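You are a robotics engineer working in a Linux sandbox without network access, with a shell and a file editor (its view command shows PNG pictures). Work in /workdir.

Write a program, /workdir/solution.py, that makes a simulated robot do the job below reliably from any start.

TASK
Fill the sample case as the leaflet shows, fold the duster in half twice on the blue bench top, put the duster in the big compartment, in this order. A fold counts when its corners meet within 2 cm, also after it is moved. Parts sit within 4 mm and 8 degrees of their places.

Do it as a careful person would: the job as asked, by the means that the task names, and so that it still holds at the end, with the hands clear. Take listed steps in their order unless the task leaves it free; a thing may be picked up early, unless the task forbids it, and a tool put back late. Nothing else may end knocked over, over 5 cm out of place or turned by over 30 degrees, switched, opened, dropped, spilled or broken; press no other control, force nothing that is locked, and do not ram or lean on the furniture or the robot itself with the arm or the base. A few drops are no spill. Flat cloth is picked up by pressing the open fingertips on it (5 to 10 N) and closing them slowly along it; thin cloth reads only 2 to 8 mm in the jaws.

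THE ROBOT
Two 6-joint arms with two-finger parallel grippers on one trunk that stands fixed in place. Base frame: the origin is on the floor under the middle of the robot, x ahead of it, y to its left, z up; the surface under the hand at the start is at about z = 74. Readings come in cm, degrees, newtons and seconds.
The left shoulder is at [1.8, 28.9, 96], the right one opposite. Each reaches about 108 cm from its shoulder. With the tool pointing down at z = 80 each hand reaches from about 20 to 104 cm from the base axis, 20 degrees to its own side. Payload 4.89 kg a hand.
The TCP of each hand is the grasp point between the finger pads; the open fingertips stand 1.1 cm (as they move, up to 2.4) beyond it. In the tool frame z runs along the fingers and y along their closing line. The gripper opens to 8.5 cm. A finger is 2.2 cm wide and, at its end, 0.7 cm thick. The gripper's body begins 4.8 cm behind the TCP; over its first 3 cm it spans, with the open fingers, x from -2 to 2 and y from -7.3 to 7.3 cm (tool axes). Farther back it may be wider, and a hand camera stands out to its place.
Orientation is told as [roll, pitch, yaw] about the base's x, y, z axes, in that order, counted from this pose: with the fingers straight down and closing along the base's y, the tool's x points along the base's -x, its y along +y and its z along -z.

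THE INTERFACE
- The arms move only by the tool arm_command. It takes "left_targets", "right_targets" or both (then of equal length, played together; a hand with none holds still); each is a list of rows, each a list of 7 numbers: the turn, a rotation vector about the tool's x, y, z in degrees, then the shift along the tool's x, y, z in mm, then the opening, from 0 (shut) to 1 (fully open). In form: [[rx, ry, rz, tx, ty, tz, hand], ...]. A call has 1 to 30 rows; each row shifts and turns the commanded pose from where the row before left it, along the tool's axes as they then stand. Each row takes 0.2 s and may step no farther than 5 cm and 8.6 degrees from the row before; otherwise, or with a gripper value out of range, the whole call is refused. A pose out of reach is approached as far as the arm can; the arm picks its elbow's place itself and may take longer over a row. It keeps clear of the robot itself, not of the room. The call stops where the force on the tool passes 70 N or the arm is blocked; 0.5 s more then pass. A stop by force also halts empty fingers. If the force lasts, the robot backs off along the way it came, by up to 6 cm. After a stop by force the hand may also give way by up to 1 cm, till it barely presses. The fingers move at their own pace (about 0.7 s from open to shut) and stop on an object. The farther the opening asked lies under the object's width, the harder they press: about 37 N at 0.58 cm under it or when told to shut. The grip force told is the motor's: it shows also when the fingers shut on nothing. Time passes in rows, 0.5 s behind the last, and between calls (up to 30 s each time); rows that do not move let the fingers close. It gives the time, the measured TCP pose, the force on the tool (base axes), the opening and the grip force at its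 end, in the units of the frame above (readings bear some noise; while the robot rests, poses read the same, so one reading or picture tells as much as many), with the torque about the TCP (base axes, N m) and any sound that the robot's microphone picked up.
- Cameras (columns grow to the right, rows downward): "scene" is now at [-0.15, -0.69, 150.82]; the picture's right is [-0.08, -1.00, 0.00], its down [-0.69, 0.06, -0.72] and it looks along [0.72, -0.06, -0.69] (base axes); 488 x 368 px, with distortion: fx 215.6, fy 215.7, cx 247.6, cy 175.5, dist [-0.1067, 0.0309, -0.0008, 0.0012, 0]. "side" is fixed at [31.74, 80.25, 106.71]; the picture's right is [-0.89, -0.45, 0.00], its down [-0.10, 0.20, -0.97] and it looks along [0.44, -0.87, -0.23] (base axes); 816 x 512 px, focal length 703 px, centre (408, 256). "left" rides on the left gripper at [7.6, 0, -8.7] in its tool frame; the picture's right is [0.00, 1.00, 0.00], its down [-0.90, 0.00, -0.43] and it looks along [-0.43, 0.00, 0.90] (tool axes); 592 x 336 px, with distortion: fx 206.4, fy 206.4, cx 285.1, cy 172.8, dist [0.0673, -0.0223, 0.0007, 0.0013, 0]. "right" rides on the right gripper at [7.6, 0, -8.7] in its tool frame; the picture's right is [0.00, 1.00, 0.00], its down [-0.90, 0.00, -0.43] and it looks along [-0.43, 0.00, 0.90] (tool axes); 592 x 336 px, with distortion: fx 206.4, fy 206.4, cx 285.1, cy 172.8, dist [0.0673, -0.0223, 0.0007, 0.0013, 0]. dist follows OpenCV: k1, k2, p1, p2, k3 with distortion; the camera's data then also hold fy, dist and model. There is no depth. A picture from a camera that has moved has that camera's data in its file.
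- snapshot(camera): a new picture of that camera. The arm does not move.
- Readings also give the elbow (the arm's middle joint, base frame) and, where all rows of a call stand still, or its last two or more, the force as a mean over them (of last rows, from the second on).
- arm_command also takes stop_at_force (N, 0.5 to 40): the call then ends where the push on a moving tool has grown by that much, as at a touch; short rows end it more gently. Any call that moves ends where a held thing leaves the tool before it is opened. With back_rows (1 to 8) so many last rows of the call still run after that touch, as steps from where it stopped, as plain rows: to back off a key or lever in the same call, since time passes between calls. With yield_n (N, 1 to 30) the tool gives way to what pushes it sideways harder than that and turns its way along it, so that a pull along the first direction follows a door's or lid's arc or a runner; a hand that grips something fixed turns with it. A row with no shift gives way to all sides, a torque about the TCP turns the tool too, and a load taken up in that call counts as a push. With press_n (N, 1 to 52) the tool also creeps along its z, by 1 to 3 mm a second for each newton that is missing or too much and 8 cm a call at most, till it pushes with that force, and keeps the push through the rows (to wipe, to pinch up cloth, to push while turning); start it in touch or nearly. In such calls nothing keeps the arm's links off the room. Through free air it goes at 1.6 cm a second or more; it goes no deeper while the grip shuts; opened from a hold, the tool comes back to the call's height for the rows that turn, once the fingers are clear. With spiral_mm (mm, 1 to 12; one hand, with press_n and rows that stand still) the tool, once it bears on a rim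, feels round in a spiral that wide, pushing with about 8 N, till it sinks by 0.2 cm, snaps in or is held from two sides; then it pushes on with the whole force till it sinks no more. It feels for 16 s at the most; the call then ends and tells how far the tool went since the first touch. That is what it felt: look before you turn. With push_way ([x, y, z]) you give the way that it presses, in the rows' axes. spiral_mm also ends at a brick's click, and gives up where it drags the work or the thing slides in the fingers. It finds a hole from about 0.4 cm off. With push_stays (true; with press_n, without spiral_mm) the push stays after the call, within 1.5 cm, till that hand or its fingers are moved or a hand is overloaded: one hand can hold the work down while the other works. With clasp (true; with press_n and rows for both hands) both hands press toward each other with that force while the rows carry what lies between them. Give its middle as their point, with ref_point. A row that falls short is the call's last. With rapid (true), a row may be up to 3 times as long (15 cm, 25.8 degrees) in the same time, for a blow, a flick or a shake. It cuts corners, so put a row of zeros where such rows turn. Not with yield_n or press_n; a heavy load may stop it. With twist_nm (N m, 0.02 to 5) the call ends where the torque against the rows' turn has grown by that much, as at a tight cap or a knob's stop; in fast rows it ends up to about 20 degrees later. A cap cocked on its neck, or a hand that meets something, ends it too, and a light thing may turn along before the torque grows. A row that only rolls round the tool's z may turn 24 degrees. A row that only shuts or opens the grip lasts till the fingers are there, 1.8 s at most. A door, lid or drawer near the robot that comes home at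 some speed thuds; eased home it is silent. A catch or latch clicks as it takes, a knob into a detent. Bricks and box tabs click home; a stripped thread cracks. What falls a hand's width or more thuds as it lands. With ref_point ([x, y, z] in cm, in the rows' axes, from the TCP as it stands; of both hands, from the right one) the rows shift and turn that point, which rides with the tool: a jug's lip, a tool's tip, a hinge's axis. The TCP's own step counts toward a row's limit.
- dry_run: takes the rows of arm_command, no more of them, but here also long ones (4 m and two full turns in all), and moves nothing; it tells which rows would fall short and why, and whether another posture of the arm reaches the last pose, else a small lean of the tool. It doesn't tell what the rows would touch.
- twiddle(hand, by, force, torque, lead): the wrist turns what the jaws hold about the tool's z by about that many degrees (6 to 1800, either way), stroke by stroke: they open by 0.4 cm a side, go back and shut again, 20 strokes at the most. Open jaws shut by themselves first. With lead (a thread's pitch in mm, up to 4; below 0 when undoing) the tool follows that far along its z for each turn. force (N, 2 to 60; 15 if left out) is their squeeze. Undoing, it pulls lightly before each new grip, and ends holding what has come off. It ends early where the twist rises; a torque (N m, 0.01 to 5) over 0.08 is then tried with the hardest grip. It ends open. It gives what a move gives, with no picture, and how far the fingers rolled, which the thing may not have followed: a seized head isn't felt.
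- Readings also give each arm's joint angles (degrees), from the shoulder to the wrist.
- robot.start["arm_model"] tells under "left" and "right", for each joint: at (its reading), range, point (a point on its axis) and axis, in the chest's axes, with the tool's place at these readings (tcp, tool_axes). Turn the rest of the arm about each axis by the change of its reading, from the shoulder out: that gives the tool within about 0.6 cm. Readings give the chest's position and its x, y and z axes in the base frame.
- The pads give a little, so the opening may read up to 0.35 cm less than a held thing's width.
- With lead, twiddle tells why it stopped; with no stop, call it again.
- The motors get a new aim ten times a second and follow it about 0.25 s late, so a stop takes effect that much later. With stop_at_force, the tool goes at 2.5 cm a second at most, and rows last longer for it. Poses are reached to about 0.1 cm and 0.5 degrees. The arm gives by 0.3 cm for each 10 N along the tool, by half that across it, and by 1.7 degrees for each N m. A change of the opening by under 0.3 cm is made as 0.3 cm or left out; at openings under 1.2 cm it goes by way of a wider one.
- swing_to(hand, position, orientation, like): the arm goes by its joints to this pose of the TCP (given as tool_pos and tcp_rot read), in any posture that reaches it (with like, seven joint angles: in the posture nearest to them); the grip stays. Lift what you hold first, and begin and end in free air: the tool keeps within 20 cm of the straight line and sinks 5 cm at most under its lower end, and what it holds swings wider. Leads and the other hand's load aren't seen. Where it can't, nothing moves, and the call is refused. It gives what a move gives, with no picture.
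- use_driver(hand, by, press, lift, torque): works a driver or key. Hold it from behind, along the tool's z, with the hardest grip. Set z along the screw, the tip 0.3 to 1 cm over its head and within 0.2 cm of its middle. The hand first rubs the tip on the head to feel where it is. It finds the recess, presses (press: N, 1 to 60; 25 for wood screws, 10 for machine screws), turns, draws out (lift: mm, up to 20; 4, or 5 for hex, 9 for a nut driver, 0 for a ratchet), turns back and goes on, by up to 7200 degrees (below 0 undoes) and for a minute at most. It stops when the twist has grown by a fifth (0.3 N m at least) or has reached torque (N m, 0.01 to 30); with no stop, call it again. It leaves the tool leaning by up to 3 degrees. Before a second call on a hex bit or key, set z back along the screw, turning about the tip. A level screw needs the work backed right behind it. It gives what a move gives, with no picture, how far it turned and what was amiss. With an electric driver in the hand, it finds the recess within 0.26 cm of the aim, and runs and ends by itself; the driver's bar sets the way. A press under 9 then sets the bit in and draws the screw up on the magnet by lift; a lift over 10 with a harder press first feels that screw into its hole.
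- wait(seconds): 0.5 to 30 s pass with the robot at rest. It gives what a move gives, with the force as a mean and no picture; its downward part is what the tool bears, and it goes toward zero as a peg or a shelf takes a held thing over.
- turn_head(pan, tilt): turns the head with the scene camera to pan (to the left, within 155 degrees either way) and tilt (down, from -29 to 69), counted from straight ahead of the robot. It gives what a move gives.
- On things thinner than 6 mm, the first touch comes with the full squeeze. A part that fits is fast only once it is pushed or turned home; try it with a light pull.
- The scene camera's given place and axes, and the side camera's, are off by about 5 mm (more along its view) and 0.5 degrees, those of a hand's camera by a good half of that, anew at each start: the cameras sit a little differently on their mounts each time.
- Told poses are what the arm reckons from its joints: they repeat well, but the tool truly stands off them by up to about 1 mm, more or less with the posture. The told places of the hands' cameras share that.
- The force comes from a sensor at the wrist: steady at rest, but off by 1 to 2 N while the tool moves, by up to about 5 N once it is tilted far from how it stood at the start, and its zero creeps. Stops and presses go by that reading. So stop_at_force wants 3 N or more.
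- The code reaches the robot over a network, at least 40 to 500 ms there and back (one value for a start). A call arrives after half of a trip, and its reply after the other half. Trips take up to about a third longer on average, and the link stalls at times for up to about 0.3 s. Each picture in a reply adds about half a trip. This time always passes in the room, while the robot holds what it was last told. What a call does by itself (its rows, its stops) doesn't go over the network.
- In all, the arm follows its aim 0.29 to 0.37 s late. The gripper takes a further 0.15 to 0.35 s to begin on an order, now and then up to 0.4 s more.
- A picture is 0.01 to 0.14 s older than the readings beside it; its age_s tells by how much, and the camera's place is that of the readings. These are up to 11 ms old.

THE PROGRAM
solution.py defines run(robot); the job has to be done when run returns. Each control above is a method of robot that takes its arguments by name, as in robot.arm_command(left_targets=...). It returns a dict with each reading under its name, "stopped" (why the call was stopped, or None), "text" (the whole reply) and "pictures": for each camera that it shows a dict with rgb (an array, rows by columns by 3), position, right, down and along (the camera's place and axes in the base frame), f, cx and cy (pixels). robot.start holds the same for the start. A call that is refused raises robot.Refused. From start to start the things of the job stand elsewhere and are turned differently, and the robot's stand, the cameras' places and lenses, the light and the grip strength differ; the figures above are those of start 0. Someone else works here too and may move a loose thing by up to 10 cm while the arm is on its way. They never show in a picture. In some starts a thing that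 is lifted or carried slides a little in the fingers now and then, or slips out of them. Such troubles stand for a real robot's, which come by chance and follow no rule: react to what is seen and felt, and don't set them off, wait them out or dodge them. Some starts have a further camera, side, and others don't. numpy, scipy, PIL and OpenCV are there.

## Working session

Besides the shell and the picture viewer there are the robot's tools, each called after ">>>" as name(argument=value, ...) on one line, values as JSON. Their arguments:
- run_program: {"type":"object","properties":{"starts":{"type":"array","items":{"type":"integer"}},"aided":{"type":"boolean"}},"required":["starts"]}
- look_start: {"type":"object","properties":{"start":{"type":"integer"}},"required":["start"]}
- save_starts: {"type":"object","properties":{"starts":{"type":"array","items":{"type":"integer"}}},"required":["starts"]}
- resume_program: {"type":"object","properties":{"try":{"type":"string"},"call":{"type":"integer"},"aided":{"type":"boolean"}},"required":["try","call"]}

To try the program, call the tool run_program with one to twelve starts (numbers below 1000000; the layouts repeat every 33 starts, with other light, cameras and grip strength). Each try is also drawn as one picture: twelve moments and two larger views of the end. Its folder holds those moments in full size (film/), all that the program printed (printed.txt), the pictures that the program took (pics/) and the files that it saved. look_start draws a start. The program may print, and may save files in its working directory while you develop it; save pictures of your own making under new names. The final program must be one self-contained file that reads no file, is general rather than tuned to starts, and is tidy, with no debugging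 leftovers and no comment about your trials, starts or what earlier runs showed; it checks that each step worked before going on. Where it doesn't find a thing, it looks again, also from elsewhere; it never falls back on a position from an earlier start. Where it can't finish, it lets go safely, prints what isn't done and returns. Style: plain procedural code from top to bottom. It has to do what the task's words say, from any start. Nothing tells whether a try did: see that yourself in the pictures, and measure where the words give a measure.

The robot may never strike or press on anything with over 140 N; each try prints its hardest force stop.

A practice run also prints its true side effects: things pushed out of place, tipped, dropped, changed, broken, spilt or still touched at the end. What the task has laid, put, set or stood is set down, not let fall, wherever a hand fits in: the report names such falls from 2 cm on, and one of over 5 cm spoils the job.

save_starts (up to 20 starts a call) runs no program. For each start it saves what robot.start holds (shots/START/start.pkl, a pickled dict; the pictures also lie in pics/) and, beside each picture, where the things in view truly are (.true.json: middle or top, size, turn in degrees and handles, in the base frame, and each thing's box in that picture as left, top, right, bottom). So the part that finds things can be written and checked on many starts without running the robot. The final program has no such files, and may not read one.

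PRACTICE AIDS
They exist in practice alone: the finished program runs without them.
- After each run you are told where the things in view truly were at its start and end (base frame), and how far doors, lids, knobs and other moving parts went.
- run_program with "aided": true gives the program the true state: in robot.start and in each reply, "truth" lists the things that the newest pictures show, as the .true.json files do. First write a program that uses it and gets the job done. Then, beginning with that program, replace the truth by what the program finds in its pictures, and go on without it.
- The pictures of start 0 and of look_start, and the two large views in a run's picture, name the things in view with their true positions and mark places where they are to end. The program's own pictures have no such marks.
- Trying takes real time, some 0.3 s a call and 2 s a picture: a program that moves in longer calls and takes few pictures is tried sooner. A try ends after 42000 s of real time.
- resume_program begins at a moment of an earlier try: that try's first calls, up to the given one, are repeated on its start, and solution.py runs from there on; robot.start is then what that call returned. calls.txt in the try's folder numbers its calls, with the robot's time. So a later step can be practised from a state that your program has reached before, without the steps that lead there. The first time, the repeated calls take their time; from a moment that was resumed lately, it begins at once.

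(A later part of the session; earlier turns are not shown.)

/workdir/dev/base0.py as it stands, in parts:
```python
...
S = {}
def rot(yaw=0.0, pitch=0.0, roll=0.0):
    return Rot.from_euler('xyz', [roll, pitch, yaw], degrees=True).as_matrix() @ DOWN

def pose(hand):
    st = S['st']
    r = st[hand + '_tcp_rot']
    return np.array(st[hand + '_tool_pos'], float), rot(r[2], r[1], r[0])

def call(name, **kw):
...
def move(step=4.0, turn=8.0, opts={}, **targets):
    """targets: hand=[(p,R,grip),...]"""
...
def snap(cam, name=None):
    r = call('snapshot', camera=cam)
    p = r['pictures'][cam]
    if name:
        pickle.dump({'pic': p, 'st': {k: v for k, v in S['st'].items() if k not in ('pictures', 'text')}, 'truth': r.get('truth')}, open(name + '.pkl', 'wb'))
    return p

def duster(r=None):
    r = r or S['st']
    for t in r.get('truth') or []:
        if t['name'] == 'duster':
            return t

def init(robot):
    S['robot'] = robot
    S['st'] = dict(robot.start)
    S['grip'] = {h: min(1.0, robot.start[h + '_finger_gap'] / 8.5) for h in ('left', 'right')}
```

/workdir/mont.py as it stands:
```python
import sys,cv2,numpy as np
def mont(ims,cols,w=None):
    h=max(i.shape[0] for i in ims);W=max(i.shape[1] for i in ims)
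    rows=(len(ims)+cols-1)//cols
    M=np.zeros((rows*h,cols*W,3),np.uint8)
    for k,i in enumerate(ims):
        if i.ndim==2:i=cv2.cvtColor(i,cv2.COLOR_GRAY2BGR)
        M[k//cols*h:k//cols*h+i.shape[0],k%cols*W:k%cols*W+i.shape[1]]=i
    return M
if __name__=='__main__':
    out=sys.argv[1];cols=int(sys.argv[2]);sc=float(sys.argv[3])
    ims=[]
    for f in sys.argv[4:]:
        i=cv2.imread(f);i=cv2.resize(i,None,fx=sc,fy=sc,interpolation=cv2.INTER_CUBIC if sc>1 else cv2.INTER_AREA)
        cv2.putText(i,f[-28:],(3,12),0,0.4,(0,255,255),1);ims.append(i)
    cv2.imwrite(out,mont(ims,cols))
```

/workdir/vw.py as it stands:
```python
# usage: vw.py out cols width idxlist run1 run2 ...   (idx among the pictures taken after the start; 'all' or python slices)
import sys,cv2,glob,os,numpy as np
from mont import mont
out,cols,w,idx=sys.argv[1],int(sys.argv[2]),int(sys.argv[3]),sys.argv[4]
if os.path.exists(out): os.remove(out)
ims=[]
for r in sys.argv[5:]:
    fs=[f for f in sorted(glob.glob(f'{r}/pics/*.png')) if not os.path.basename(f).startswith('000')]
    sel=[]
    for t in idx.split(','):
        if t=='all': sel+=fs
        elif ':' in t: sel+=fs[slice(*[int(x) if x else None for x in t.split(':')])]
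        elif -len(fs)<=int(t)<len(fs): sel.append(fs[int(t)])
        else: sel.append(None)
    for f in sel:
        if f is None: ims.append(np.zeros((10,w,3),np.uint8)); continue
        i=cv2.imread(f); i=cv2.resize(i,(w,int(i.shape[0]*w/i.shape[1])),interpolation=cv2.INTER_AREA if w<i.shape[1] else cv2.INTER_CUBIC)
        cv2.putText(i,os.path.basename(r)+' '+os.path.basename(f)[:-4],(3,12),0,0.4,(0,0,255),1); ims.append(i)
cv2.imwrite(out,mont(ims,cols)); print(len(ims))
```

View /workdir/tmp/a.png

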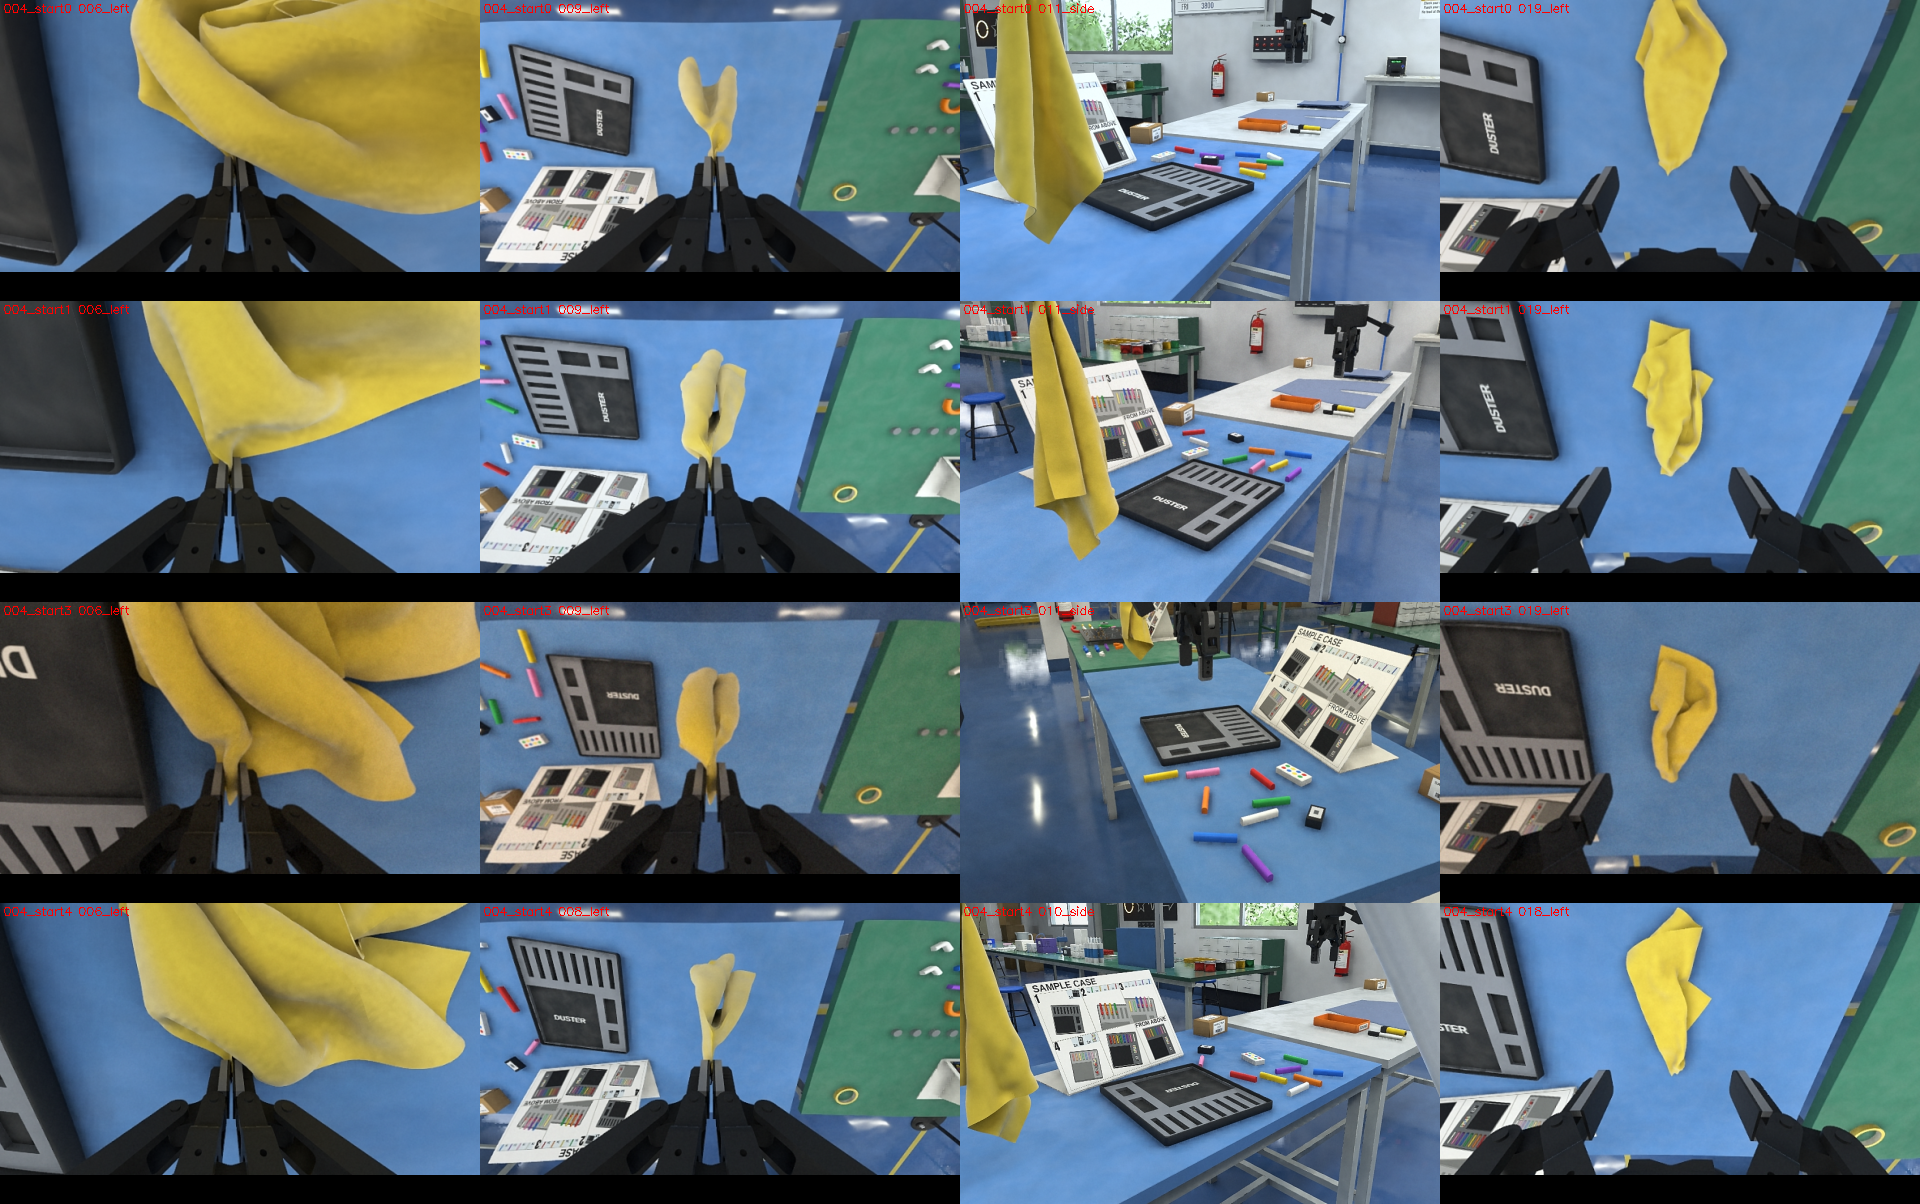

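```bash
cd /workdir; which gcc cc clang g++ tcc; python3 -c "import numba" 2>&1 | tail -1; cat >> dev/base0.py <<'E'

def log(*a):
    with open('log.txt', 'a') as f:
        print(*a, file=f)

def rep(tag, h='left'):
    st = S['st']; d = duster()
    log(tag, 't', st['time_s'], st[h + '_tool_pos'], 'F', st[h + '_wrist_force'], 'gap', st[h + '_finger_gap'], (st['stopped'] or '')[:25], d and (d['own_corners'], d['lies_open'], d.get('top_z')))

def corners():
    return np.array(duster()['own_corners'])

def unit(v):
    v = np.array(v, float)
    return v / np.linalg.norm(v)

def yaw_for(closing, near=0):
    """tool yaw whose closing line runs along the given direction"""
    y = np.degrees(np.arctan2(closing[1], closing[0])) - 90
    return near + (y - near + 90) % 180 - 90

def pinch(h, xy, R, opening=0.4, n=6, force=7, hover=81):
    p, _ = pose(h)
    move(**{h: [((xy[0], xy[1], hover), R, opening), ((xy[0], xy[1], 76.7), R, opening)]})
    call('arm_command', **{h + '_targets': [[0, 0, 0, 0, 0, 0, float(o)] for o in [opening] * 2 + list(np.linspace(opening, 0, n)) + [0]]}, press_n=force)
    S['grip'][h] = 0
    rep('pinch', h)

def overview(h='left', at=(80, 45), z=100, name=None):
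    p, R = pose(h)
    move(**{h: [((p[0], p[1], max(p[2], 82)), None, None), ((at[0], at[1], z), rot(0, 15), 1)]})
    pic = snap(h, name)
    rep('view', h)
    return pic
E
cat > dev/e3.py <<'E'
L=28
def pull(i, tgt, lift=5):
    c=corners(); 
    cen=np.array(duster()['centre'])[:2]
    u=unit(tgt-c[i,:2])
    out=unit(tgt-CEN)
    R=rot(yaw_for([-out[1],out[0]]))
    g=c[i,:2]+unit(cen-c[i,:2])*1.0
    pinch('left',g,R,0.35)
    t=tgt-out*1.0
    move(left=[((*g,76.5+lift),None,0),((*(t-u*3),76.5+lift),None,0),((*t,77),None,0)],step=2.5)
    rep('pulled')
    move(left=[(None,None,0.4)])
    overview()
def run(robot):
    global CEN
    init(robot)
    c=corners(); c0=c[2,:2]; cen=np.array(duster()['centre'])[:2]
    pinch('left',c0+unit(cen-c0)*1.0,rot(0),0.35)
    move(left=[((*c0,95),None,0),((70,33,119),None,0),((69,33,112),None,0)])
    move(left=[((85,52,90),None,0),((95,63,77.5),None,0)],step=3); rep('drag')
    move(left=[(None,None,0.4)])
    overview(at=(80,48))
    for it in range(5):
        c=corners()[:,:2]
        # best fitting square
        best=None
        for sg in (1,-1):
            m=np.array([[-1,-1],[1,-1],[1,1],[-1,1]])*L/2*np.array([1,sg])
            cc=c-c.mean(0)
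            a=np.arctan2((m[:,0]*cc[:,1]-m[:,1]*cc[:,0]).sum(),(m*cc).sum())
            q=m@np.array([[np.cos(a),np.sin(a)],[-np.sin(a),np.cos(a)]])+c.mean(0)
            e=((q-c)**2).sum()
            if best is None or e<best[0]: best=(e,q)
        q=best[1]; CEN=q.mean(0)
        err=np.linalg.norm(q-c,axis=1); log('err',err)
        if err.max()<0.7: break
        i=int(np.argmax(err))
        pull(i,q[i]+unit(q[i]-CEN)*1.5)
E
cat dev/base0.py dev/e3.py > solution.py
```

```text
ModuleNotFoundError: No module named 'numba'
which: no gcc in (/usr/local/sbin:/usr/local/bin:/usr/sbin:/usr/bin:/sbin:/bin)
which: no cc in (/usr/local/sbin:/usr/local/bin:/usr/sbin:/usr/bin:/sbin:/bin)
which: no clang in (/usr/local/sbin:/usr/local/bin:/usr/sbin:/usr/bin:/sbin:/bin)
which: no g++ in (/usr/local/sbin:/usr/local/bin:/usr/sbin:/usr/bin:/sbin:/bin)
which: no tcc in (/usr/local/sbin:/usr/local/bin:/usr/sbin:/usr/bin:/sbin:/bin)
```

>>> run_program(starts=[1,4,5,9,12,13], aided=true)

```text
start 1: the program ran to its end; ended at 103 s after 37 calls; force stops 0; side effects: sc cloth on the floor; picture: runs/005_start1/film.png
truly, at the start (base frame, cm): sample case middle [77.6, 3.5, 75.1], turned 176.0 degrees; neon sample middle [106.2, -37.5, 74.8], turned -39.0 degrees; neon sample middle [78.2, -33.3, 74.8], turned -77.0 degrees; neon sample middle [69.3, -25.0, 74.8], turned 166.0 degrees; neon sample middle [81.8, -22.6, 74.8], turned 151.0 degrees; neon sample middle [67.6, -36.5, 74.8], turned -81.0 degrees; neon sample middle [63.5, -21.5, 74.8], turned -4.0 degrees; neon sample middle [74.1, -21.3, 74.8], turned 178.0 degrees; neon sample middle [99.1, -30.0, 74.8], turned -103.0 degrees; remote middle [94.3, -20.1, 74.8], turned 164.0 degrees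; battery pack middle [90.4, -39.3, 75.1], turned 70.0 degrees; duster middle [82.9, 30.2, 75.7], its own corners [[76.9, 37.6, 76.3], [81.6, 33.3, 74.1], [95.3, 25.2, 74.1], [80.9, 38.0, 76.2]], 27% lying open; blue bench top top [94.0, 10.0, 74.0], turned -90.0 degrees; big compartment top [82.1, 9.2, 74.5], turned 176.0 degrees
truly, at the end (base frame, cm): sample case middle [77.6, 3.5, 75.1], turned 176.0 degrees; neon sample middle [106.2, -37.5, 74.8], turned -39.0 degrees; neon sample middle [78.2, -33.3, 74.8], turned -77.0 degrees; neon sample middle [69.3, -25.0, 74.8], turned 166.0 degrees; neon sample middle [81.8, -22.6, 74.8], turned 151.0 degrees; neon sample middle [67.6, -36.5, 74.8], turned -81.0 degrees; neon sample middle [63.5, -21.5, 74.8], turned -4.0 degrees; neon sample middle [74.1, -21.3, 74.8], turned 178.0 degrees; neon sample middle [99.1, -30.0, 74.8], turned -103.0 degrees; remote middle [94.3, -20.1, 74.8], turned 164.0 degrees; battery pack middle [90.4, -39.3, 75.1], turned 70.0 degrees; duster middle [49.3, 69.2, 1.5], its own corners [[34.6, 71.2, 0.1], [59.6, 63.8, 0.2], [58.9, 72.6, 1.0], [46.7, 73.0, 0.1]], 29% lying open; blue bench top top [94.0, 10.0, 74.0], turned -90.0 degrees; big compartment top [82.1, 9.2, 74.5], turned 176.0 degrees

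start 4: the program ran to its end; ended at 101 s after 37 calls; force stops 0; side effects: none; picture: runs/005_start4/film.png
truly, at the start (base frame, cm): sample case middle [79.9, 1.5, 75.1], turned 82.0 degrees; neon sample middle [79.0, -20.0, 74.8], turned -79.0 degrees; neon sample middle [65.3, -30.4, 74.8], turned -87.0 degrees; neon sample middle [72.6, -25.0, 74.8], turned 96.0 degrees; neon sample middle [77.4, -42.8, 74.8], turned -88.0 degrees; neon sample middle [64.5, -39.6, 74.8], turned -57.0 degrees; neon sample middle [73.6, -33.4, 74.8], turned 157.0 degrees; neon sample middle [95.9, -20.1, 74.8], turned 42.0 degrees; neon sample middle [63.5, -23.4, 74.8], turned 179.0 degrees; remote middle [86.8, -33.4, 74.8], turned -107.0 degrees; battery pack middle [103.0, -29.0, 75.1], turned -63.0 degrees; duster middle [77.2, 32.3, 75.7], its own corners [[69.1, 39.5, 75.6], [76.3, 36.0, 74.1], [87.4, 28.3, 74.6], [77.7, 42.0, 74.1]], 27% lying open; blue bench top top [94.0, 10.0, 74.0], turned -90.0 degrees; big compartment top [85.3, -3.3, 74.5], turned 82.0 degrees
truly, at the end (base frame, cm): sample case middle [79.9, 1.5, 75.1], turned 82.0 degrees; neon sample middle [79.0, -20.0, 74.8], turned -79.0 degrees; neon sample middle [65.3, -30.4, 74.8], turned -87.0 degrees; neon sample middle [72.6, -25.0, 74.8], turned 96.0 degrees; neon sample middle [77.4, -42.8, 74.8], turned -88.0 degrees; neon sample middle [64.5, -39.6, 74.8], turned -57.0 degrees; neon sample middle [73.6, -33.4, 74.8], turned 157.0 degrees; neon sample middle [95.9, -20.1, 74.8], turned 42.0 degrees; neon sample middle [63.5, -23.4, 74.8], turned 179.0 degrees; remote middle [86.8, -33.4, 74.8], turned -107.0 degrees; battery pack middle [103.0, -29.0,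 75.1], turned -63.0 degrees; duster middle [72.5, 58.8, 74.5], its own corners [[55.8, 48.8, 74.3], [68.8, 65.5, 75.2], [85.2, 57.5, 74.7], [82.6, 45.0, 74.1]], 70% lying open; blue bench top top [94.0, 10.0, 74.0], turned -90.0 degrees; big compartment top [85.3, -3.3, 74.5], turned 82.0 degrees

start 5: the program ran to its end; ended at 96 s after 37 calls; force stops 0; side effects: none; picture: runs/005_start5/film.png
truly, at the start (base frame, cm): sample case middle [78.0, 2.9, 75.1], turned -86.0 degrees; neon sample middle [71.9, -24.4, 74.8], turned -72.0 degrees; neon sample middle [88.1, -46.4, 74.8], turned -58.0 degrees; neon sample middle [63.5, -20.3, 74.8], turned -156.0 degrees; neon sample middle [76.8, -29.8, 74.8], turned -72.0 degrees; neon sample middle [64.3, -30.9, 74.8], turned -163.0 degrees; neon sample middle [79.3, -35.8, 74.8], turned 69.0 degrees; neon sample middle [87.9, -28.6, 74.8], turned -64.0 degrees; neon sample middle [67.3, -48.1, 74.8], turned -146.0 degrees; remote middle [87.2, -18.5, 74.8], turned 50.0 degrees; battery pack middle [95.8, -25.2, 75.1], turned -92.0 degrees; duster middle [83.7, 26.8, 76.1], its own corners [[78.2, 35.7, 74.2], [83.5, 29.1, 74.1], [92.3, 24.4, 74.1], [81.3, 33.5, 76.3]], 20% lying open; blue bench top top [94.0, 10.0, 74.0], turned -90.0 degrees; big compartment top [71.7, 6.4, 74.5], turned -86.0 degrees
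truly, at the end (base frame, cm): sample case middle [78.1, 2.3, 75.1], turned -86.0 degrees; neon sample middle [71.9, -24.4, 74.8], turned -72.0 degrees; neon sample middle [88.1, -46.4, 74.8], turned -58.0 degrees; neon sample middle [63.5, -20.3, 74.8], turned -156.0 degrees; neon sample middle [76.8, -29.8, 74.8], turned -72.0 degrees; neon sample middle [64.3, -30.9, 74.8], turned -163.0 degrees; neon sample middle [79.3, -35.8, 74.8], turned 69.0 degrees; neon sample middle [87.9, -28.6, 74.8], turned -64.0 degrees; neon sample middle [67.3, -48.1, 74.8], turned -146.0 degrees; remote middle [87.2, -18.5, 74.8], turned 50.0 degrees; battery pack middle [95.8, -25.2, 75.1], turned -92.0 degrees; duster middle [79.0, 27.9, 74.8], its own corners [[74.7, 17.5, 75.6], [85.3, 18.2, 75.3], [96.4, 35.1, 75.0], [69.1, 40.4, 74.1]], 62% lying open; blue bench top top [94.0, 10.0, 74.0], turned -90.0 degrees; big compartment top [71.9, 5.8, 74.5], turned -86.0 degrees

start 9: the program ran to its end; ended at 99 s after 37 calls; force stops 0; side effects: none; picture: runs/005_start9/film.png
truly, at the start (base frame, cm): sample case middle [82.2, 0.7, 75.1], turned -91.0 degrees; neon sample middle [75.7, -24.8, 74.8], turned 7.0 degrees; neon sample middle [66.3, -45.3, 74.8], turned 176.0 degrees; neon sample middle [75.2, -40.6, 74.8], turned -144.0 degrees; neon sample middle [61.9, -50.4, 74.8], turned 179.0 degrees; neon sample middle [80.1, -49.2, 74.8], turned 79.0 degrees; neon sample middle [65.2, -24.2, 74.8], turned 57.0 degrees; neon sample middle [94.0, -47.8, 74.8], turned 108.0 degrees; neon sample middle [67.5, -32.6, 74.8], turned -106.0 degrees; remote middle [96.4, -31.5, 74.8], turned 67.0 degrees; battery pack middle [88.5, -19.8,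 75.1], turned -175.0 degrees; duster middle [82.9, 25.2, 75.7], its own corners [[76.9, 32.6, 76.3], [81.6, 28.3, 74.1], [95.3, 20.2, 74.1], [80.9, 33.0, 76.2]], 27% lying open; blue bench top top [94.0, 5.0, 74.0], turned -90.0 degrees; big compartment top [76.2, 4.8, 74.5], turned -91.0 degrees
truly, at the end (base frame, cm): sample case middle [82.2, 0.7, 75.1], turned -91.0 degrees; neon sample middle [75.7, -24.8, 74.8], turned 7.0 degrees; neon sample middle [66.3, -45.3, 74.8], turned 176.0 degrees; neon sample middle [75.2, -40.6, 74.8], turned -144.0 degrees; neon sample middle [61.9, -50.4, 74.8], turned 179.0 degrees; neon sample middle [80.1, -49.2, 74.8], turned 79.0 degrees; neon sample middle [65.2, -24.2, 74.8], turned 57.0 degrees; neon sample middle [94.0, -47.8, 74.8], turned 108.0 degrees; neon sample middle [67.5, -32.6, 74.8], turned -106.0 degrees; remote middle [96.4, -31.5, 74.8], turned 67.0 degrees; battery pack middle [88.5, -19.8, 75.1], turned -175.0 degrees; duster middle [83.4, 47.9, 75.1], its own corners [[73.4, 40.4, 74.1], [88.1, 38.2, 74.1], [87.7, 64.0, 74.3], [71.0, 49.0, 74.1]], 44% lying open; blue bench top top [94.0, 5.0, 74.0], turned -90.0 degrees; big compartment top [76.2, 4.8, 74.5], turned -91.0 degrees

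start 12: the program ran to its end; ended at 100 s after 37 calls; force stops 0; side effects: none; picture: runs/005_start12/film.png
truly, at the start (base frame, cm): sample case middle [81.0, 3.4, 75.1], turned -5.0 degrees; neon sample middle [66.9, -18.8, 74.8], turned 92.0 degrees; neon sample middle [66.1, -45.4, 74.8], turned -161.0 degrees; neon sample middle [66.3, -33.3, 74.8], turned -6.0 degrees; neon sample middle [85.8, -41.5, 74.8], turned -104.0 degrees; neon sample middle [75.1, -32.0, 74.8], turned 142.0 degrees; neon sample middle [86.1, -31.3, 74.8], turned 66.0 degrees; neon sample middle [97.5, -21.1, 74.8], turned -3.0 degrees; neon sample middle [64.1, -24.5, 74.8], turned -104.0 degrees; remote middle [75.0, -43.0, 74.8], turned 41.0 degrees; battery pack middle [82.7, -21.8, 75.1], turned -33.0 degrees; duster middle [86.8, 34.9, 75.6], its own corners [[79.2, 43.0, 74.3], [85.4, 37.3, 74.1], [95.7, 32.3, 74.1], [89.3, 44.6, 74.1]], 28% lying open; blue bench top top [94.0, 10.0, 74.0], turned -90.0 degrees; big compartment top [76.5, -2.3, 74.5], turned -5.0 degrees
truly, at the end (base frame, cm): sample case middle [81.0, 3.4, 75.1], turned -5.0 degrees; neon sample middle [66.9, -18.8, 74.8], turned 92.0 degrees; neon sample middle [66.1, -45.4, 74.8], turned -161.0 degrees; neon sample middle [66.3, -33.3, 74.8], turned -6.0 degrees; neon sample middle [85.8, -41.5, 74.8], turned -104.0 degrees; neon sample middle [75.1, -32.0, 74.8], turned 142.0 degrees; neon sample middle [86.1, -31.3, 74.8], turned 66.0 degrees; neon sample middle [97.5, -21.1, 74.8], turned -3.0 degrees; neon sample middle [64.1, -24.5, 74.8], turned -104.0 degrees; remote middle [75.0, -43.0, 74.8], turned 41.0 degrees; battery pack middle [82.7, -21.8, 75.1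], turned -33.0 degrees; duster middle [95.9, 60.1, 75.3], its own corners [[85.8, 56.6, 74.1], [97.4, 45.2, 74.9], [95.8, 64.4, 74.1], [96.4, 64.3, 74.4]], 34% lying open; blue bench top top [94.0, 10.0, 74.0], turned -90.0 degrees; big compartment top [76.5, -2.3, 74.5], turned -5.0 degrees

start 13: the program ran to its end; ended at 111 s after 37 calls; force stops 0; side effects: none; picture: runs/005_start13/film.png
truly, at the start (base frame, cm): sample case middle [83.1, 4.8, 75.1], turned -89.0 degrees; neon sample middle [61.7, -14.7, 74.8], turned -5.0 degrees; neon sample middle [67.7, -40.2, 74.8], turned -130.0 degrees; neon sample middle [76.8, -31.7, 74.8], turned -6.0 degrees; neon sample middle [84.3, -22.2, 74.8], turned 167.0 degrees; neon sample middle [76.3, -20.9, 74.8], turned 92.0 degrees; neon sample middle [87.1, -39.2, 74.8], turned 1.0 degrees; neon sample middle [81.4, -47.1, 74.8], turned -78.0 degrees; neon sample middle [69.6, -27.6, 74.8], turned 36.0 degrees; remote middle [92.3, -20.0, 74.8], turned -121.0 degrees; battery pack middle [97.5, -44.9, 75.1], turned 129.0 degrees; duster middle [82.2, 26.4, 76.3], its own corners [[74.0, 30.4, 76.2], [81.8, 26.7, 74.1], [90.7, 27.0, 74.1], [77.5, 32.1, 75.2]], 20% lying open; blue bench top top [94.0, 10.0, 74.0], turned -90.0 degrees; big compartment top [77.0, 8.6, 74.5], turned -89.0 degrees
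truly, at the end (base frame, cm): sample case middle [83.1, 4.8, 75.1], turned -89.0 degrees; neon sample middle [61.7, -14.7, 74.8], turned -5.0 degrees; neon sample middle [67.7, -40.2, 74.8], turned -130.0 degrees; neon sample middle [76.8, -31.7, 74.8], turned -6.0 degrees; neon sample middle [84.3, -22.2, 74.8], turned 167.0 degrees; neon sample middle [76.3, -20.9, 74.8], turned 92.0 degrees; neon sample middle [87.1, -39.2, 74.8], turned 1.0 degrees; neon sample middle [81.4, -47.1, 74.8], turned -78.0 degrees; neon sample middle [69.6, -27.6, 74.8], turned 36.0 degrees; remote middle [92.3, -20.0, 74.8], turned -121.0 degrees; battery pack middle [97.5, -44.9, 75.1], turned 129.0 degrees; duster middle [76.1, 58.2, 74.7], its own corners [[60.3, 63.2, 74.5], [66.4, 44.5, 75.2], [94.5, 51.7, 75.2], [73.1, 62.0, 75.3]], 56% lying open; blue bench top top [94.0, 10.0, 74.0], turned -90.0 degrees; big compartment top [77.0, 8.6, 74.5], turned -89.0 degrees
```

```bash
cd /workdir; python3 vw.py tmp/a.png 6 320 all runs/005_start{1,4,5,9,12,13}; cut -c1-230 runs/005_start4/log.txt; ls -l --time-style=full-iso runs/005_start*/pics/000_left.png runs/005_start*/log.txt | awk '{print $7,$9}'
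```

```text
36
pinch t 7.2 [86.45, 28.66, 76.54] F [0.6, 1.7, 7.1] gap 0.2  ([[69.1, 39.4, 75.6], [76.3, 36.0, 74.1], [87.2, 28.7, 75.2], [78.0, 42.1, 74.2]], 0.27, 79.1)
drag t 15.3 [94.9, 62.91, 77.39] F [-0.2, 0.0, 0.3] gap 0.2  ([[67.0, 43.3, 74.6], [76.9, 46.4, 74.2], [95.7, 62.9, 76.0], [83.2, 40.5, 74.1]], 0.43, 78.0)
view t 19.5 [80.01, 48.01, 100.01] F [0.6, 0.9, 0.7] gap 8.51  ([[67.0, 43.3, 74.6], [76.9, 46.4, 74.2], [95.6, 63.2, 76.2], [83.2, 40.5, 74.1]], 0.42, 77.9)
err [ 7.23354349 19.52283971  2.99666001 12.3278842 ]
pinch t 30.7 [77.34, 47.29, 76.87] F [0.6, 1.7, 7.0] gap 0.59  ([[66.3, 43.2, 74.3], [77.1, 46.1, 74.1], [96.6, 60.1, 74.9], [83.0, 40.3, 74.1]], 0.41, 77.1)
pulled t 33.9 [68.38, 64.41, 76.78] F [0.6, -1.3, 5.3] gap 0.23  ([[58.7, 46.6, 74.7], [71.5, 61.9, 74.2], [91.2, 57.1, 74.6], [82.6, 42.6, 74.1]], 0.63, 76.0)
view t 40.0 [80.1, 45.02, 99.65] F [0.2, 0.6, 0.3] gap 8.51  ([[58.7, 46.6, 74.9], [71.4, 61.4, 74.4], [91.2, 57.1, 74.6], [82.6, 42.6, 74.1]], 0.64, 77.5)
err [2.57392944 9.30492317 3.93718514 8.97593462]
pinch t 51.3 [72.04, 60.63, 76.74] F [-0.4, -0.1, 6.4] gap 0.4  ([[58.7, 46.9, 74.9], [71.6, 61.7, 74.1], [90.5, 56.6, 74.6], [82.6, 42.6, 74.1]], 0.62, 77.2)
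pulled t 53.9 [68.13, 70.63, 76.74] F [0.3, -1.1, 5.3] gap 0.17  ([[56.4, 50.0, 74.6], [68.4, 67.4, 75.8], [85.6, 60.1, 74.7], [82.3, 46.7, 74.1]], 0.69, 79.0)
view t 59.8 [79.79, 44.88, 99.77] F [0.0, 0.7, 0.4] gap 8.51  ([[56.2, 49.4, 74.4], [67.9, 66.6, 75.2], [84.6, 59.6, 74.7], [82.3, 46.8, 74.1]], 0.69, 78.5)
err [3.00325561 7.82616899 7.64657974 8.85205259]
pinch t 67.4 [81.89, 47.58, 76.59] F [-1.1, -0.1, 6.3] gap 0.0  ([[55.9, 49.3, 74.3], [68.2, 66.3, 75.2], [84.6, 58.7, 74.7], [82.4, 46.6, 74.0]], 0.68, 78.4)
pulled t 69.8 [81.92, 37.48, 76.69] F [0.4, 0.1, 0.0] gap 0.0  ([[55.9, 49.3, 74.3], [68.2, 66.3, 75.2], [84.7, 58.8, 74.7], [82.5, 46.3, 74.1]], 0.7, 78.5)
view t 74.3 [80.01, 45.08, 99.95] F [0.4, 0.4, -0.1] gap 8.51  ([[55.9, 49.3, 74.3], [68.2, 66.3, 75.2], [84.7, 58.8, 74.7], [82.5, 46.3, 74.1]], 0.7, 78.5)
err [2.9359004  7.8056721  7.78416475 8.97584993]
pinch t 80.9 [81.95, 46.96, 76.57] F [-0.2, -0.6, 7.1] gap 0.0  ([[55.8, 49.1, 74.3], [68.5, 65.9, 75.2], [84.8, 58.0, 74.7], [82.3, 46.1, 74.0]], 0.67, 78.4)
pulled t 83.3 [81.6, 36.9, 76.7] F [0.2, 0.2, -0.2] gap 0.0  ([[55.8, 49.1, 74.3], [68.5, 65.9, 75.2], [85.0, 58.1, 74.7], [82.5, 45.6, 74.1]], 0.7, 78.4)
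view t 87.9 [80.05, 45.03, 100.07] F [0.4, 0.5, 0.3] gap 8.51  ([[55.8, 49.1, 74.3], [68.5, 65.9, 75.2], [85.0, 58.1, 74.7], [82.5, 45.6, 74.1]], 0.7, 78.4)
err [2.88269941 7.77514158 7.68501125 8.96204991]
pinch t 94.2 [81.9, 46.41, 76.56] F [0.3, -0.6, 7.5] gap 0.0  ([[55.8, 48.9, 74.3], [68.8, 65.5, 75.2], [85.0, 57.3, 74.7], [82.3, 45.5, 74.0]], 0.68, 78.4)
pulled t 96.6 [81.47, 36.24, 76.7] F [-0.1, 0.3, 0.0] gap 0.0  ([[55.8, 48.8, 74.3], [68.8, 65.5, 75.2], [85.2, 57.5, 74.7], [82.6, 45.0, 74.1]], 0.7, 78.4)
view t 101.2 [79.99, 45.02, 99.94] F [0.4, 0.8, -0.1] gap 8.51  ([[55.8, 48.8, 74.3], [68.8, 65.5, 75.2], [85.2, 57.5, 74.7], [82.6, 45.0, 74.1]], 0.7, 78.4)
06:37:01.864090655 runs/005_start1/log.txt
00:00:00.000000000 runs/005_start1/pics/000_left.png
06:40:01.976082566 runs/005_start12/log.txt
00:00:00.000000000 runs/005_start12/pics/000_left.png
06:42:48.256075099 runs/005_start13/log.txt
00:00:00.000000000 runs/005_start13/pics/000_left.png
06:37:18.460089910 runs/005_start4/log.txt
00:00:00.000000000 runs/005_start4/pics/000_left.png
06:36:48.832091240 runs/005_start5/log.txt
00:00:00.000000000 runs/005_start5/pics/000_left.png
06:34:32.532097361 runs/005_start9/log.txt
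00:00:00.000000000 runs/005_start9/pics/000_left.png
```

View /workdir/tmp/a.png

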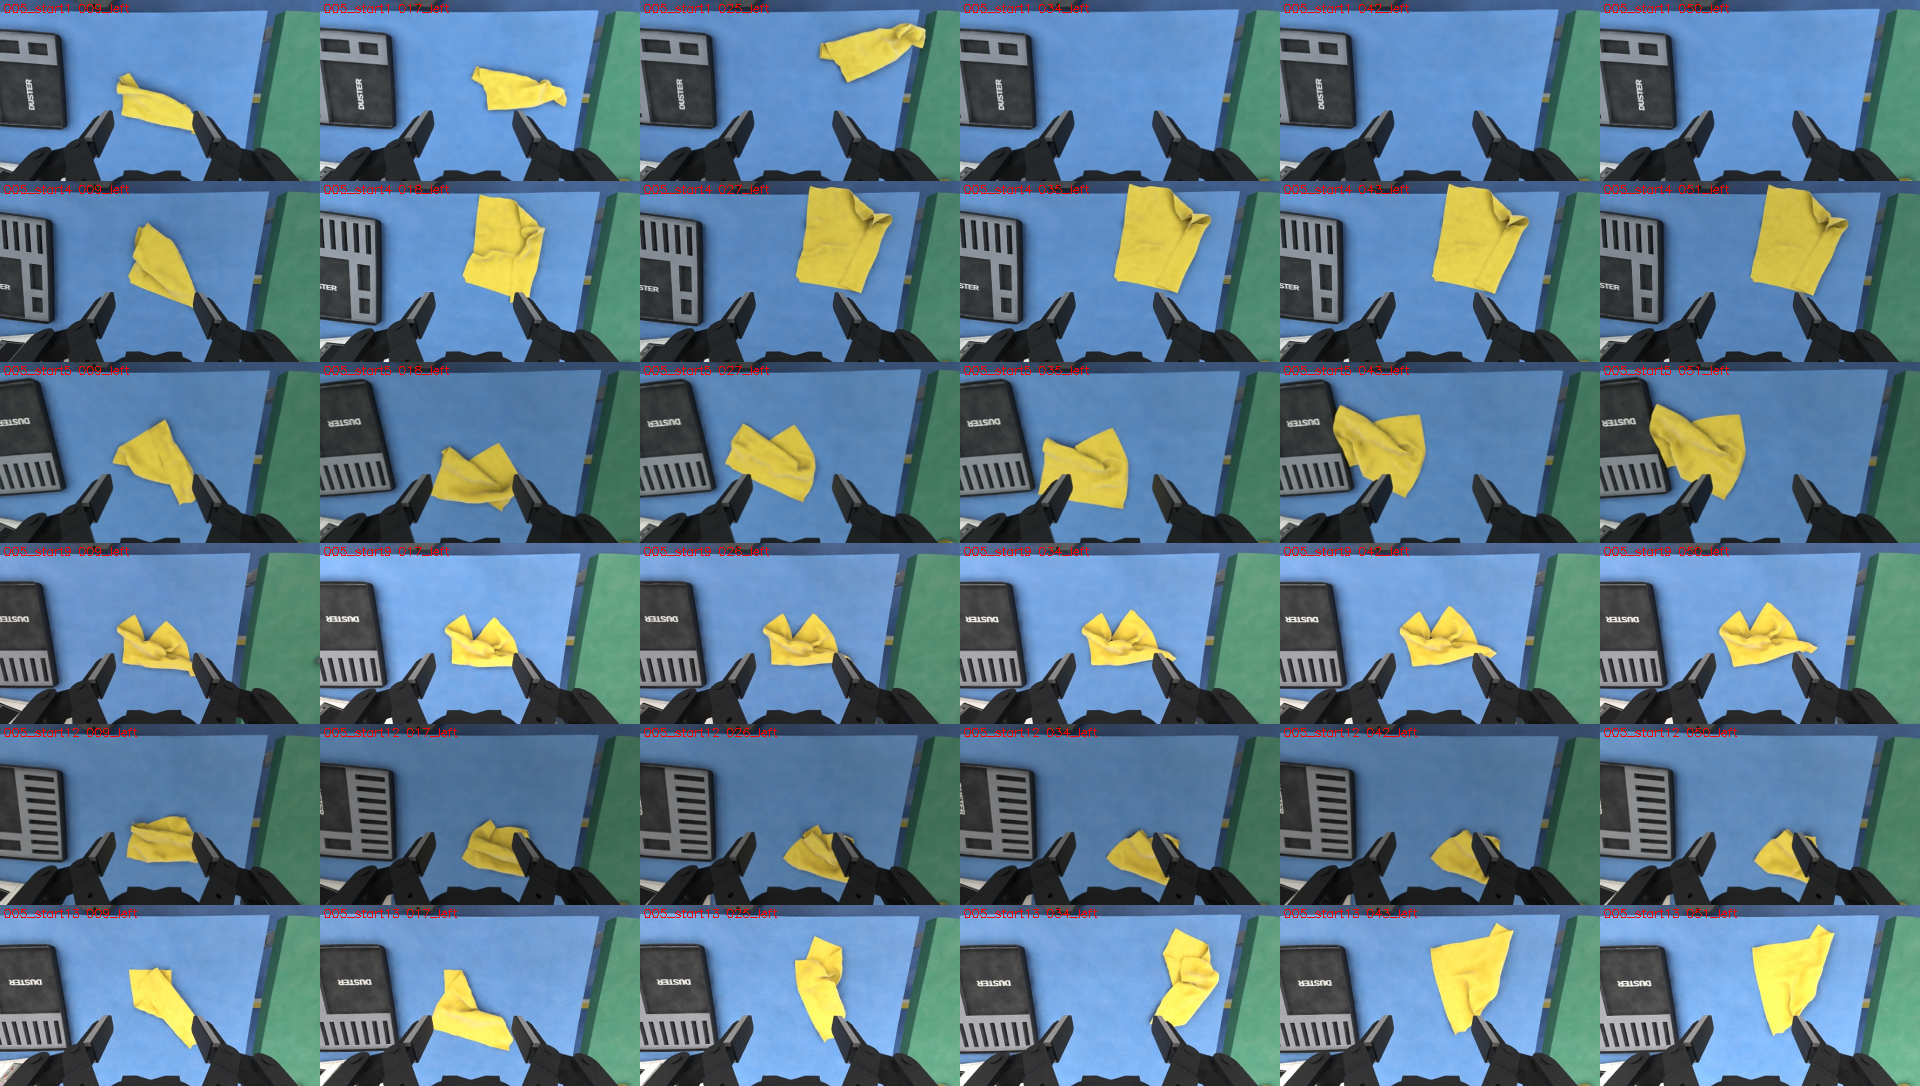

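```bash
cd /workdir; cat > dev/core.py <<'E'
import cv2
import numpy as np
from scipy.spatial.transform import Rotation

# Lengths are in cm and angles in degrees, all in the base frame.
HANDS = ('left', 'right')
SIDE = {'left': 1.0, 'right': -1.0}
OTHER = {'left': 'right', 'right': 'left'}
DOWN = np.diag([-1.0, 1.0, -1.0])
JAWS = 8.5

state = {}


# ---------------------------------------------------------------- geometry

def unit(v):
    v = np.asarray(v, float)
    return v / max(np.linalg.norm(v), 1e-9)


def heading(degrees):
    return np.array([np.cos(np.radians(degrees)), np.sin(np.radians(degrees))])


def bearing(v):
    return float(np.degrees(np.arctan2(v[1], v[0])))


def across(v):
    return np.array([-v[1], v[0]])


def wrap(angle, period=360.0):
    return (angle + period / 2) % period - period / 2


def pose(xy, z, yaw=0.0, lean=(0.0, 0.0)):
    """A tool pose: x, y, z, yaw, and the degrees by which the fingers lean toward +x and +y."""
    return np.array([xy[0], xy[1], z, yaw, lean[0], lean[1]], float)


def axes(q):
    lean = Rotation.from_rotvec([q[5], -q[4], 0.0], degrees=True)
    return (lean * Rotation.from_euler('z', q[3], degrees=True)).as_matrix() @ DOWN


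def shoulder(hand):
    return np.array([6.0, 42.0 * SIDE[hand], 96.0])


def posture(hand, q):
    """The arm's span from shoulder to wrist, the bearing of its plane, and its last two joint angles."""
    R = axes(q)
    wrist = q[:3] - 24.2 * R[:, 2] - shoulder(hand)
    offset = -13.4 * SIDE[hand]
    plane = bearing(wrist) - np.degrees(np.arcsin(np.clip(offset / np.hypot(*wrist[:2]), -1, 1)))
    normal = np.append(across(heading(plane)), 0.0)
    link = unit(np.cross(R[:, 2], normal))
    span = np.linalg.norm(wrist - 10.0 * link - offset * normal)
    bend = np.degrees(np.arccos(np.clip(R[:, 2] @ normal, -1, 1)))
    roll = np.degrees(np.arctan2(R[:, 1] @ link, -R[:, 0] @ link))
    return span, plane, bend, roll


def reachable(hand, q, span=80.6):
    got, _, bend, roll = posture(hand, q)
    return 25.0 < got < span and 20.0 < bend < 160.0 and abs(roll) < 160.0


def unwound(hand, q):
    """The same pose with its yaw counted so that the wrist gets there without meeting its stop."""
    q = q.copy()
    _, plane, _, roll = posture(hand, q)
    q[3] = plane - roll + wrap(q[3] - plane + roll)
    return q


# ---------------------------------------------------------------- moving

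def call(name, **arguments):
    reply = getattr(state['robot'], name)(**arguments)
    state['now'] = {**state['now'], **reply}
    return reply


def where(hand):
    now = state['now']
    R = Rotation.from_euler('xyz', now[hand + '_tcp_rot'], degrees=True).as_matrix() @ DOWN
    lean = unit(R[:2, 2]) * np.degrees(np.arccos(np.clip(-R[2, 2], -1, 1)))
    upright = axes(pose((0, 0), 0, 0, lean)) @ DOWN
    yaw = bearing(-(upright.T @ R)[:, 0])
    position = now[hand + '_tool_pos']
    return unwound(hand, pose(position[:2], position[2], yaw, lean))


def gap(hand):
    return state['now'][hand + '_finger_gap']


def row(a, b, opening):
    Ra = axes(a)
    turn = Rotation.from_matrix(Ra.T @ axes(b)).as_rotvec(degrees=True)
    return [float(v) for v in (*turn, *(Ra.T @ (b[:3] - a[:3]) * 10), np.clip(opening / JAWS, 0, 1))]


def move(paths, opening=None, step=4.8, **options):
    """Takes each hand of paths through its list of poses, the hands in step. Returns why it stopped, if it did."""
    if opening is not None:
        state['opening'].update({hand: opening for hand in paths})
    last = {hand: where(hand) for hand in paths}
    rows = {hand: [] for hand in paths}
    for goals in zip(*paths.values()):
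        goals = {hand: unwound(hand, q) for hand, q in zip(paths, goals)}
        count = 1
        for hand, q in goals.items():
            change = q - last[hand]
            turn = np.hypot(change[3], np.linalg.norm(change[4:])) + 0.25 * np.linalg.norm(change[4:])
            count = max(count, int(np.ceil(max(np.linalg.norm(change[:3]) / step, turn / 8.2))))
        for hand, q in goals.items():
            way = np.linspace(last[hand], q, count + 1)
            rows[hand] += [row(a, b, state['opening'][hand]) for a, b in zip(way, way[1:])]
        last = goals
    for first in range(0, len(next(iter(rows.values()))), 30):
        reply = call('arm_command', **{hand + '_targets': rows[hand][first:first + 30] for hand in rows}, **options)
        if reply['stopped']:
            return reply['stopped']
    return None


def go(hand, *path, **options):
    return move({hand: path}, **options)


def jaws(hands, *openings, **options):
    """Works the fingers through these openings while the hands stay."""
    for hand in hands:
        state['opening'][hand] = openings[-1]
    rows = [[0.0] * 6 + [float(np.clip(o / JAWS, 0, 1))] for o in openings]
    return call('arm_command', **{hand + '_targets': rows for hand in hands}, **options)['stopped']


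def shifted(q, dx=0.0, dy=0.0, dz=0.0):
    return q + [dx, dy, dz, 0, 0, 0]


def at_height(q, z):
    return pose(q, z, q[3], q[4:])


def leaning(hand, xy, z, yaw, least=0.0):
    """The pose at this place that leans outward just as far as the arm's reach asks."""
    outward = unit(np.asarray(xy[:2]) - shoulder(hand)[:2])
    for lean in np.arange(least, 56.0, 2.5):
        q = pose(xy, z, yaw, outward * lean)
        if reachable(hand, q):
            break
    return q


# ---------------------------------------------------------------- seeing

def snapshot(camera):
    return call('snapshot', camera=camera)['pictures'][camera]


def project(picture, points):
    """Pixels of points in a picture; far outside it for points that the camera does not face."""
    rel = np.asarray(points, float) - picture['position']
    depth = rel @ picture['along']
    x, y = (rel @ picture[k] / np.maximum(depth, 1e-3) for k in ('right', 'down'))
    r2 = x * x + y * y
    k1, k2, p1, p2, k3 = picture.get('dist', (0, 0, 0, 0, 0))
    radial = 1 + r2 * (k1 + r2 * (k2 + r2 * k3))
    u = (x * radial + 2 * p1 * x * y + p2 * (r2 + 2 * x * x)) * picture['f'] + picture['cx']
    v = (y * radial + 2 * p2 * x * y + p1 * (r2 + 2 * y * y)) * picture.get('fy', picture['f']) + picture['cy']
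    return np.where(((depth > 0.5) & (r2 < 3.2))[..., None], np.stack([u, v], -1), -1e4)


def unproject(picture, pixels, z):
    """Where the rays through these pixels meet the level z."""
    K = np.array([[picture['f'], 0, picture['cx']], [0, picture.get('fy', picture['f']), picture['cy']], [0, 0, 1.0]])
    flat = cv2.undistortPointsIter(np.asarray(pixels, float).reshape(-1, 1, 2), K,
                                   np.asarray(picture.get('dist', np.zeros(5)), float), None, None,
                                   (cv2.TERM_CRITERIA_COUNT, 20, 0)).reshape(-1, 2)
    rays = flat[:, :1] * picture['right'] + flat[:, 1:] * picture['down'] + picture['along']
    return (picture['position'] + rays * ((z - picture['position'][2]) / np.minimum(rays[:, 2:], -1e-3)))[:, :2]


def plan_view(picture, image, origin, size, cell, z):
    """An image from this picture's camera, redrawn on the level z: x runs down the rows, y along the columns."""
    x, y = np.meshgrid(*(origin[k] + cell * np.arange(int(size[k] / cell)) for k in (0, 1)), indexing='ij')
    uv = project(picture, np.stack([x, y, np.full_like(x, z)], -1)).astype(np.float32)
    return cv2.remap(image, uv[..., 0], uv[..., 1], cv2.INTER_LINEAR, borderValue=0)
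E
cat > dev/dbg.py <<'E'

import pickle, time, os
T0 = time.time()
def log(*a):
    with open('log.txt', 'a') as f:
        print(*[np.round(x, 2).tolist() if isinstance(x, (np.ndarray, float)) else x for x in a], file=f)
def truth(name):
    return [t for t in state['now'].get('truth') or [] if t['name'] == name]
def duster():
    t = truth('duster'); return t[0] if t else None
def tcorners():
    return np.array(duster()['own_corners'])
def rep(tag, *hands):
    st = state['now']; d = duster()
    log(tag, '#%d' % state.get('n', 0), 't', st['time_s'], 'real', int(time.time() - T0), *[x for h in hands for x in (h[0], np.round(where(h), 1), 'F', st[h + '_wrist_force'], 'gap', gap(h))], (st['stopped'] or '')[:20], d and (d['own_corners'], d['lies_open'], d.get('top_z')))
_call = call
def call(name, **kw):
    r = _call(name, **kw)
    state['n'] = state.get('n', 0) + 1
    if name == 'snapshot':
        pickle.dump({'pic': r['pictures'][kw['camera']], 'now': {k: v for k, v in state['now'].items() if k not in ('pictures', 'text', 'arm_model')}}, open('s%03d_%s.pkl' % (state['n'], kw['camera']), 'wb'))
    if r.get('stopped'): log('   stopped:', r['stopped'][:150])
    return r
def init(robot):
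    state['robot'] = robot; state['now'] = dict(robot.start)
    state['opening'] = {h: (robot.start[h + '_finger_gap'] if robot.start[h + '_grip_force'] < 5 else 0) for h in HANDS}
E
cat > dev/t_kin.py <<'E'
import pickle,glob
exec(open('dev/core.py').read())
for f in sorted(glob.glob('runs/003_start0/*.pkl')):
    d=pickle.load(open(f,'rb')); state['now']=d['st']
    for h in HANDS:
        q=where(h); j=d['st'][h+'_joint angles']
        print(h,np.round(q,1),np.round(posture(h,q),1),j, round(np.sqrt(42.5**2+39.2**2+2*42.5*39.2*np.cos(np.radians(j[3]))),1))
for y in (170,-170,150,200): print(unwound('left',pose((70,0),80,y)),unwound('right',pose((70,0),80,y)))
E
python3 dev/t_kin.py
```

```text
left [78.  33.1 90.   0.  -0.1 -0.1] [64.   3.6 90.1  3.6] [-3.6, 36.8, 0.0, 77.0, 113.8, 89.9, -3.6] 64.0
right [ 76.  -32.   90.    0.    0.1   0. ] [62.1 -2.8 90.  -2.8] [-2.8, 34.4, 0.0, 81.0, 115.5, 90.0, -2.8] 62.2
left [78.  33.1 90.   0.  -0.1 -0.1] [64.   3.6 90.1  3.6] [-3.6, 36.8, 0.0, 77.0, 113.8, 89.9, -3.6] 64.0
right [ 76.  -32.   90.    0.    0.1   0. ] [62.1 -2.8 90.  -2.8] [-2.8, 34.4, 0.0, 81.0, 115.5, 90.0, -2.8] 62.2
left [7.800e+01 4.990e+01 1.001e+02 2.990e+01 1.000e-01 0.000e+00] [ 67.3  17.   90.  -12.9] [-17.0, 32.3, 0.0, 69.0, 101.3, 90.0, 12.9] 67.4
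right [75.1  0.1 92.  -0.2  9.8 -0.1] [68.8 23.  93.9 22.9] [23.0, 43.5, 0.0, 65.2, 117.7, 93.9, 22.9] 68.9
left [7.800e+01 5.000e+01 1.001e+02 2.980e+01 1.000e-01 0.000e+00] [ 67.3  17.   90.  -12.8] [-17.0, 32.2, 0.0, 69.0, 101.4, 90.0, 12.9] 67.4
right [92.  -5.  92.1  0.1 34.7 -0. ] [ 72.4  17.6 100.   14.6] [17.6, 55.3, 0.0, 55.2, 143.9, 99.9, 14.5] 72.4
[  70.    0.   80. -190.    0.    0.] [ 70.   0.  80. 170.   0.   0.]
[  70.    0.   80. -170.    0.    0.] [ 70.   0.  80. 190.   0.   0.]
[ 70.   0.  80. 150.   0.   0.] [ 70.   0.  80. 150.   0.   0.]
[  70.    0.   80. -160.    0.    0.] [ 70.   0.  80. 200.   0.   0.]
```

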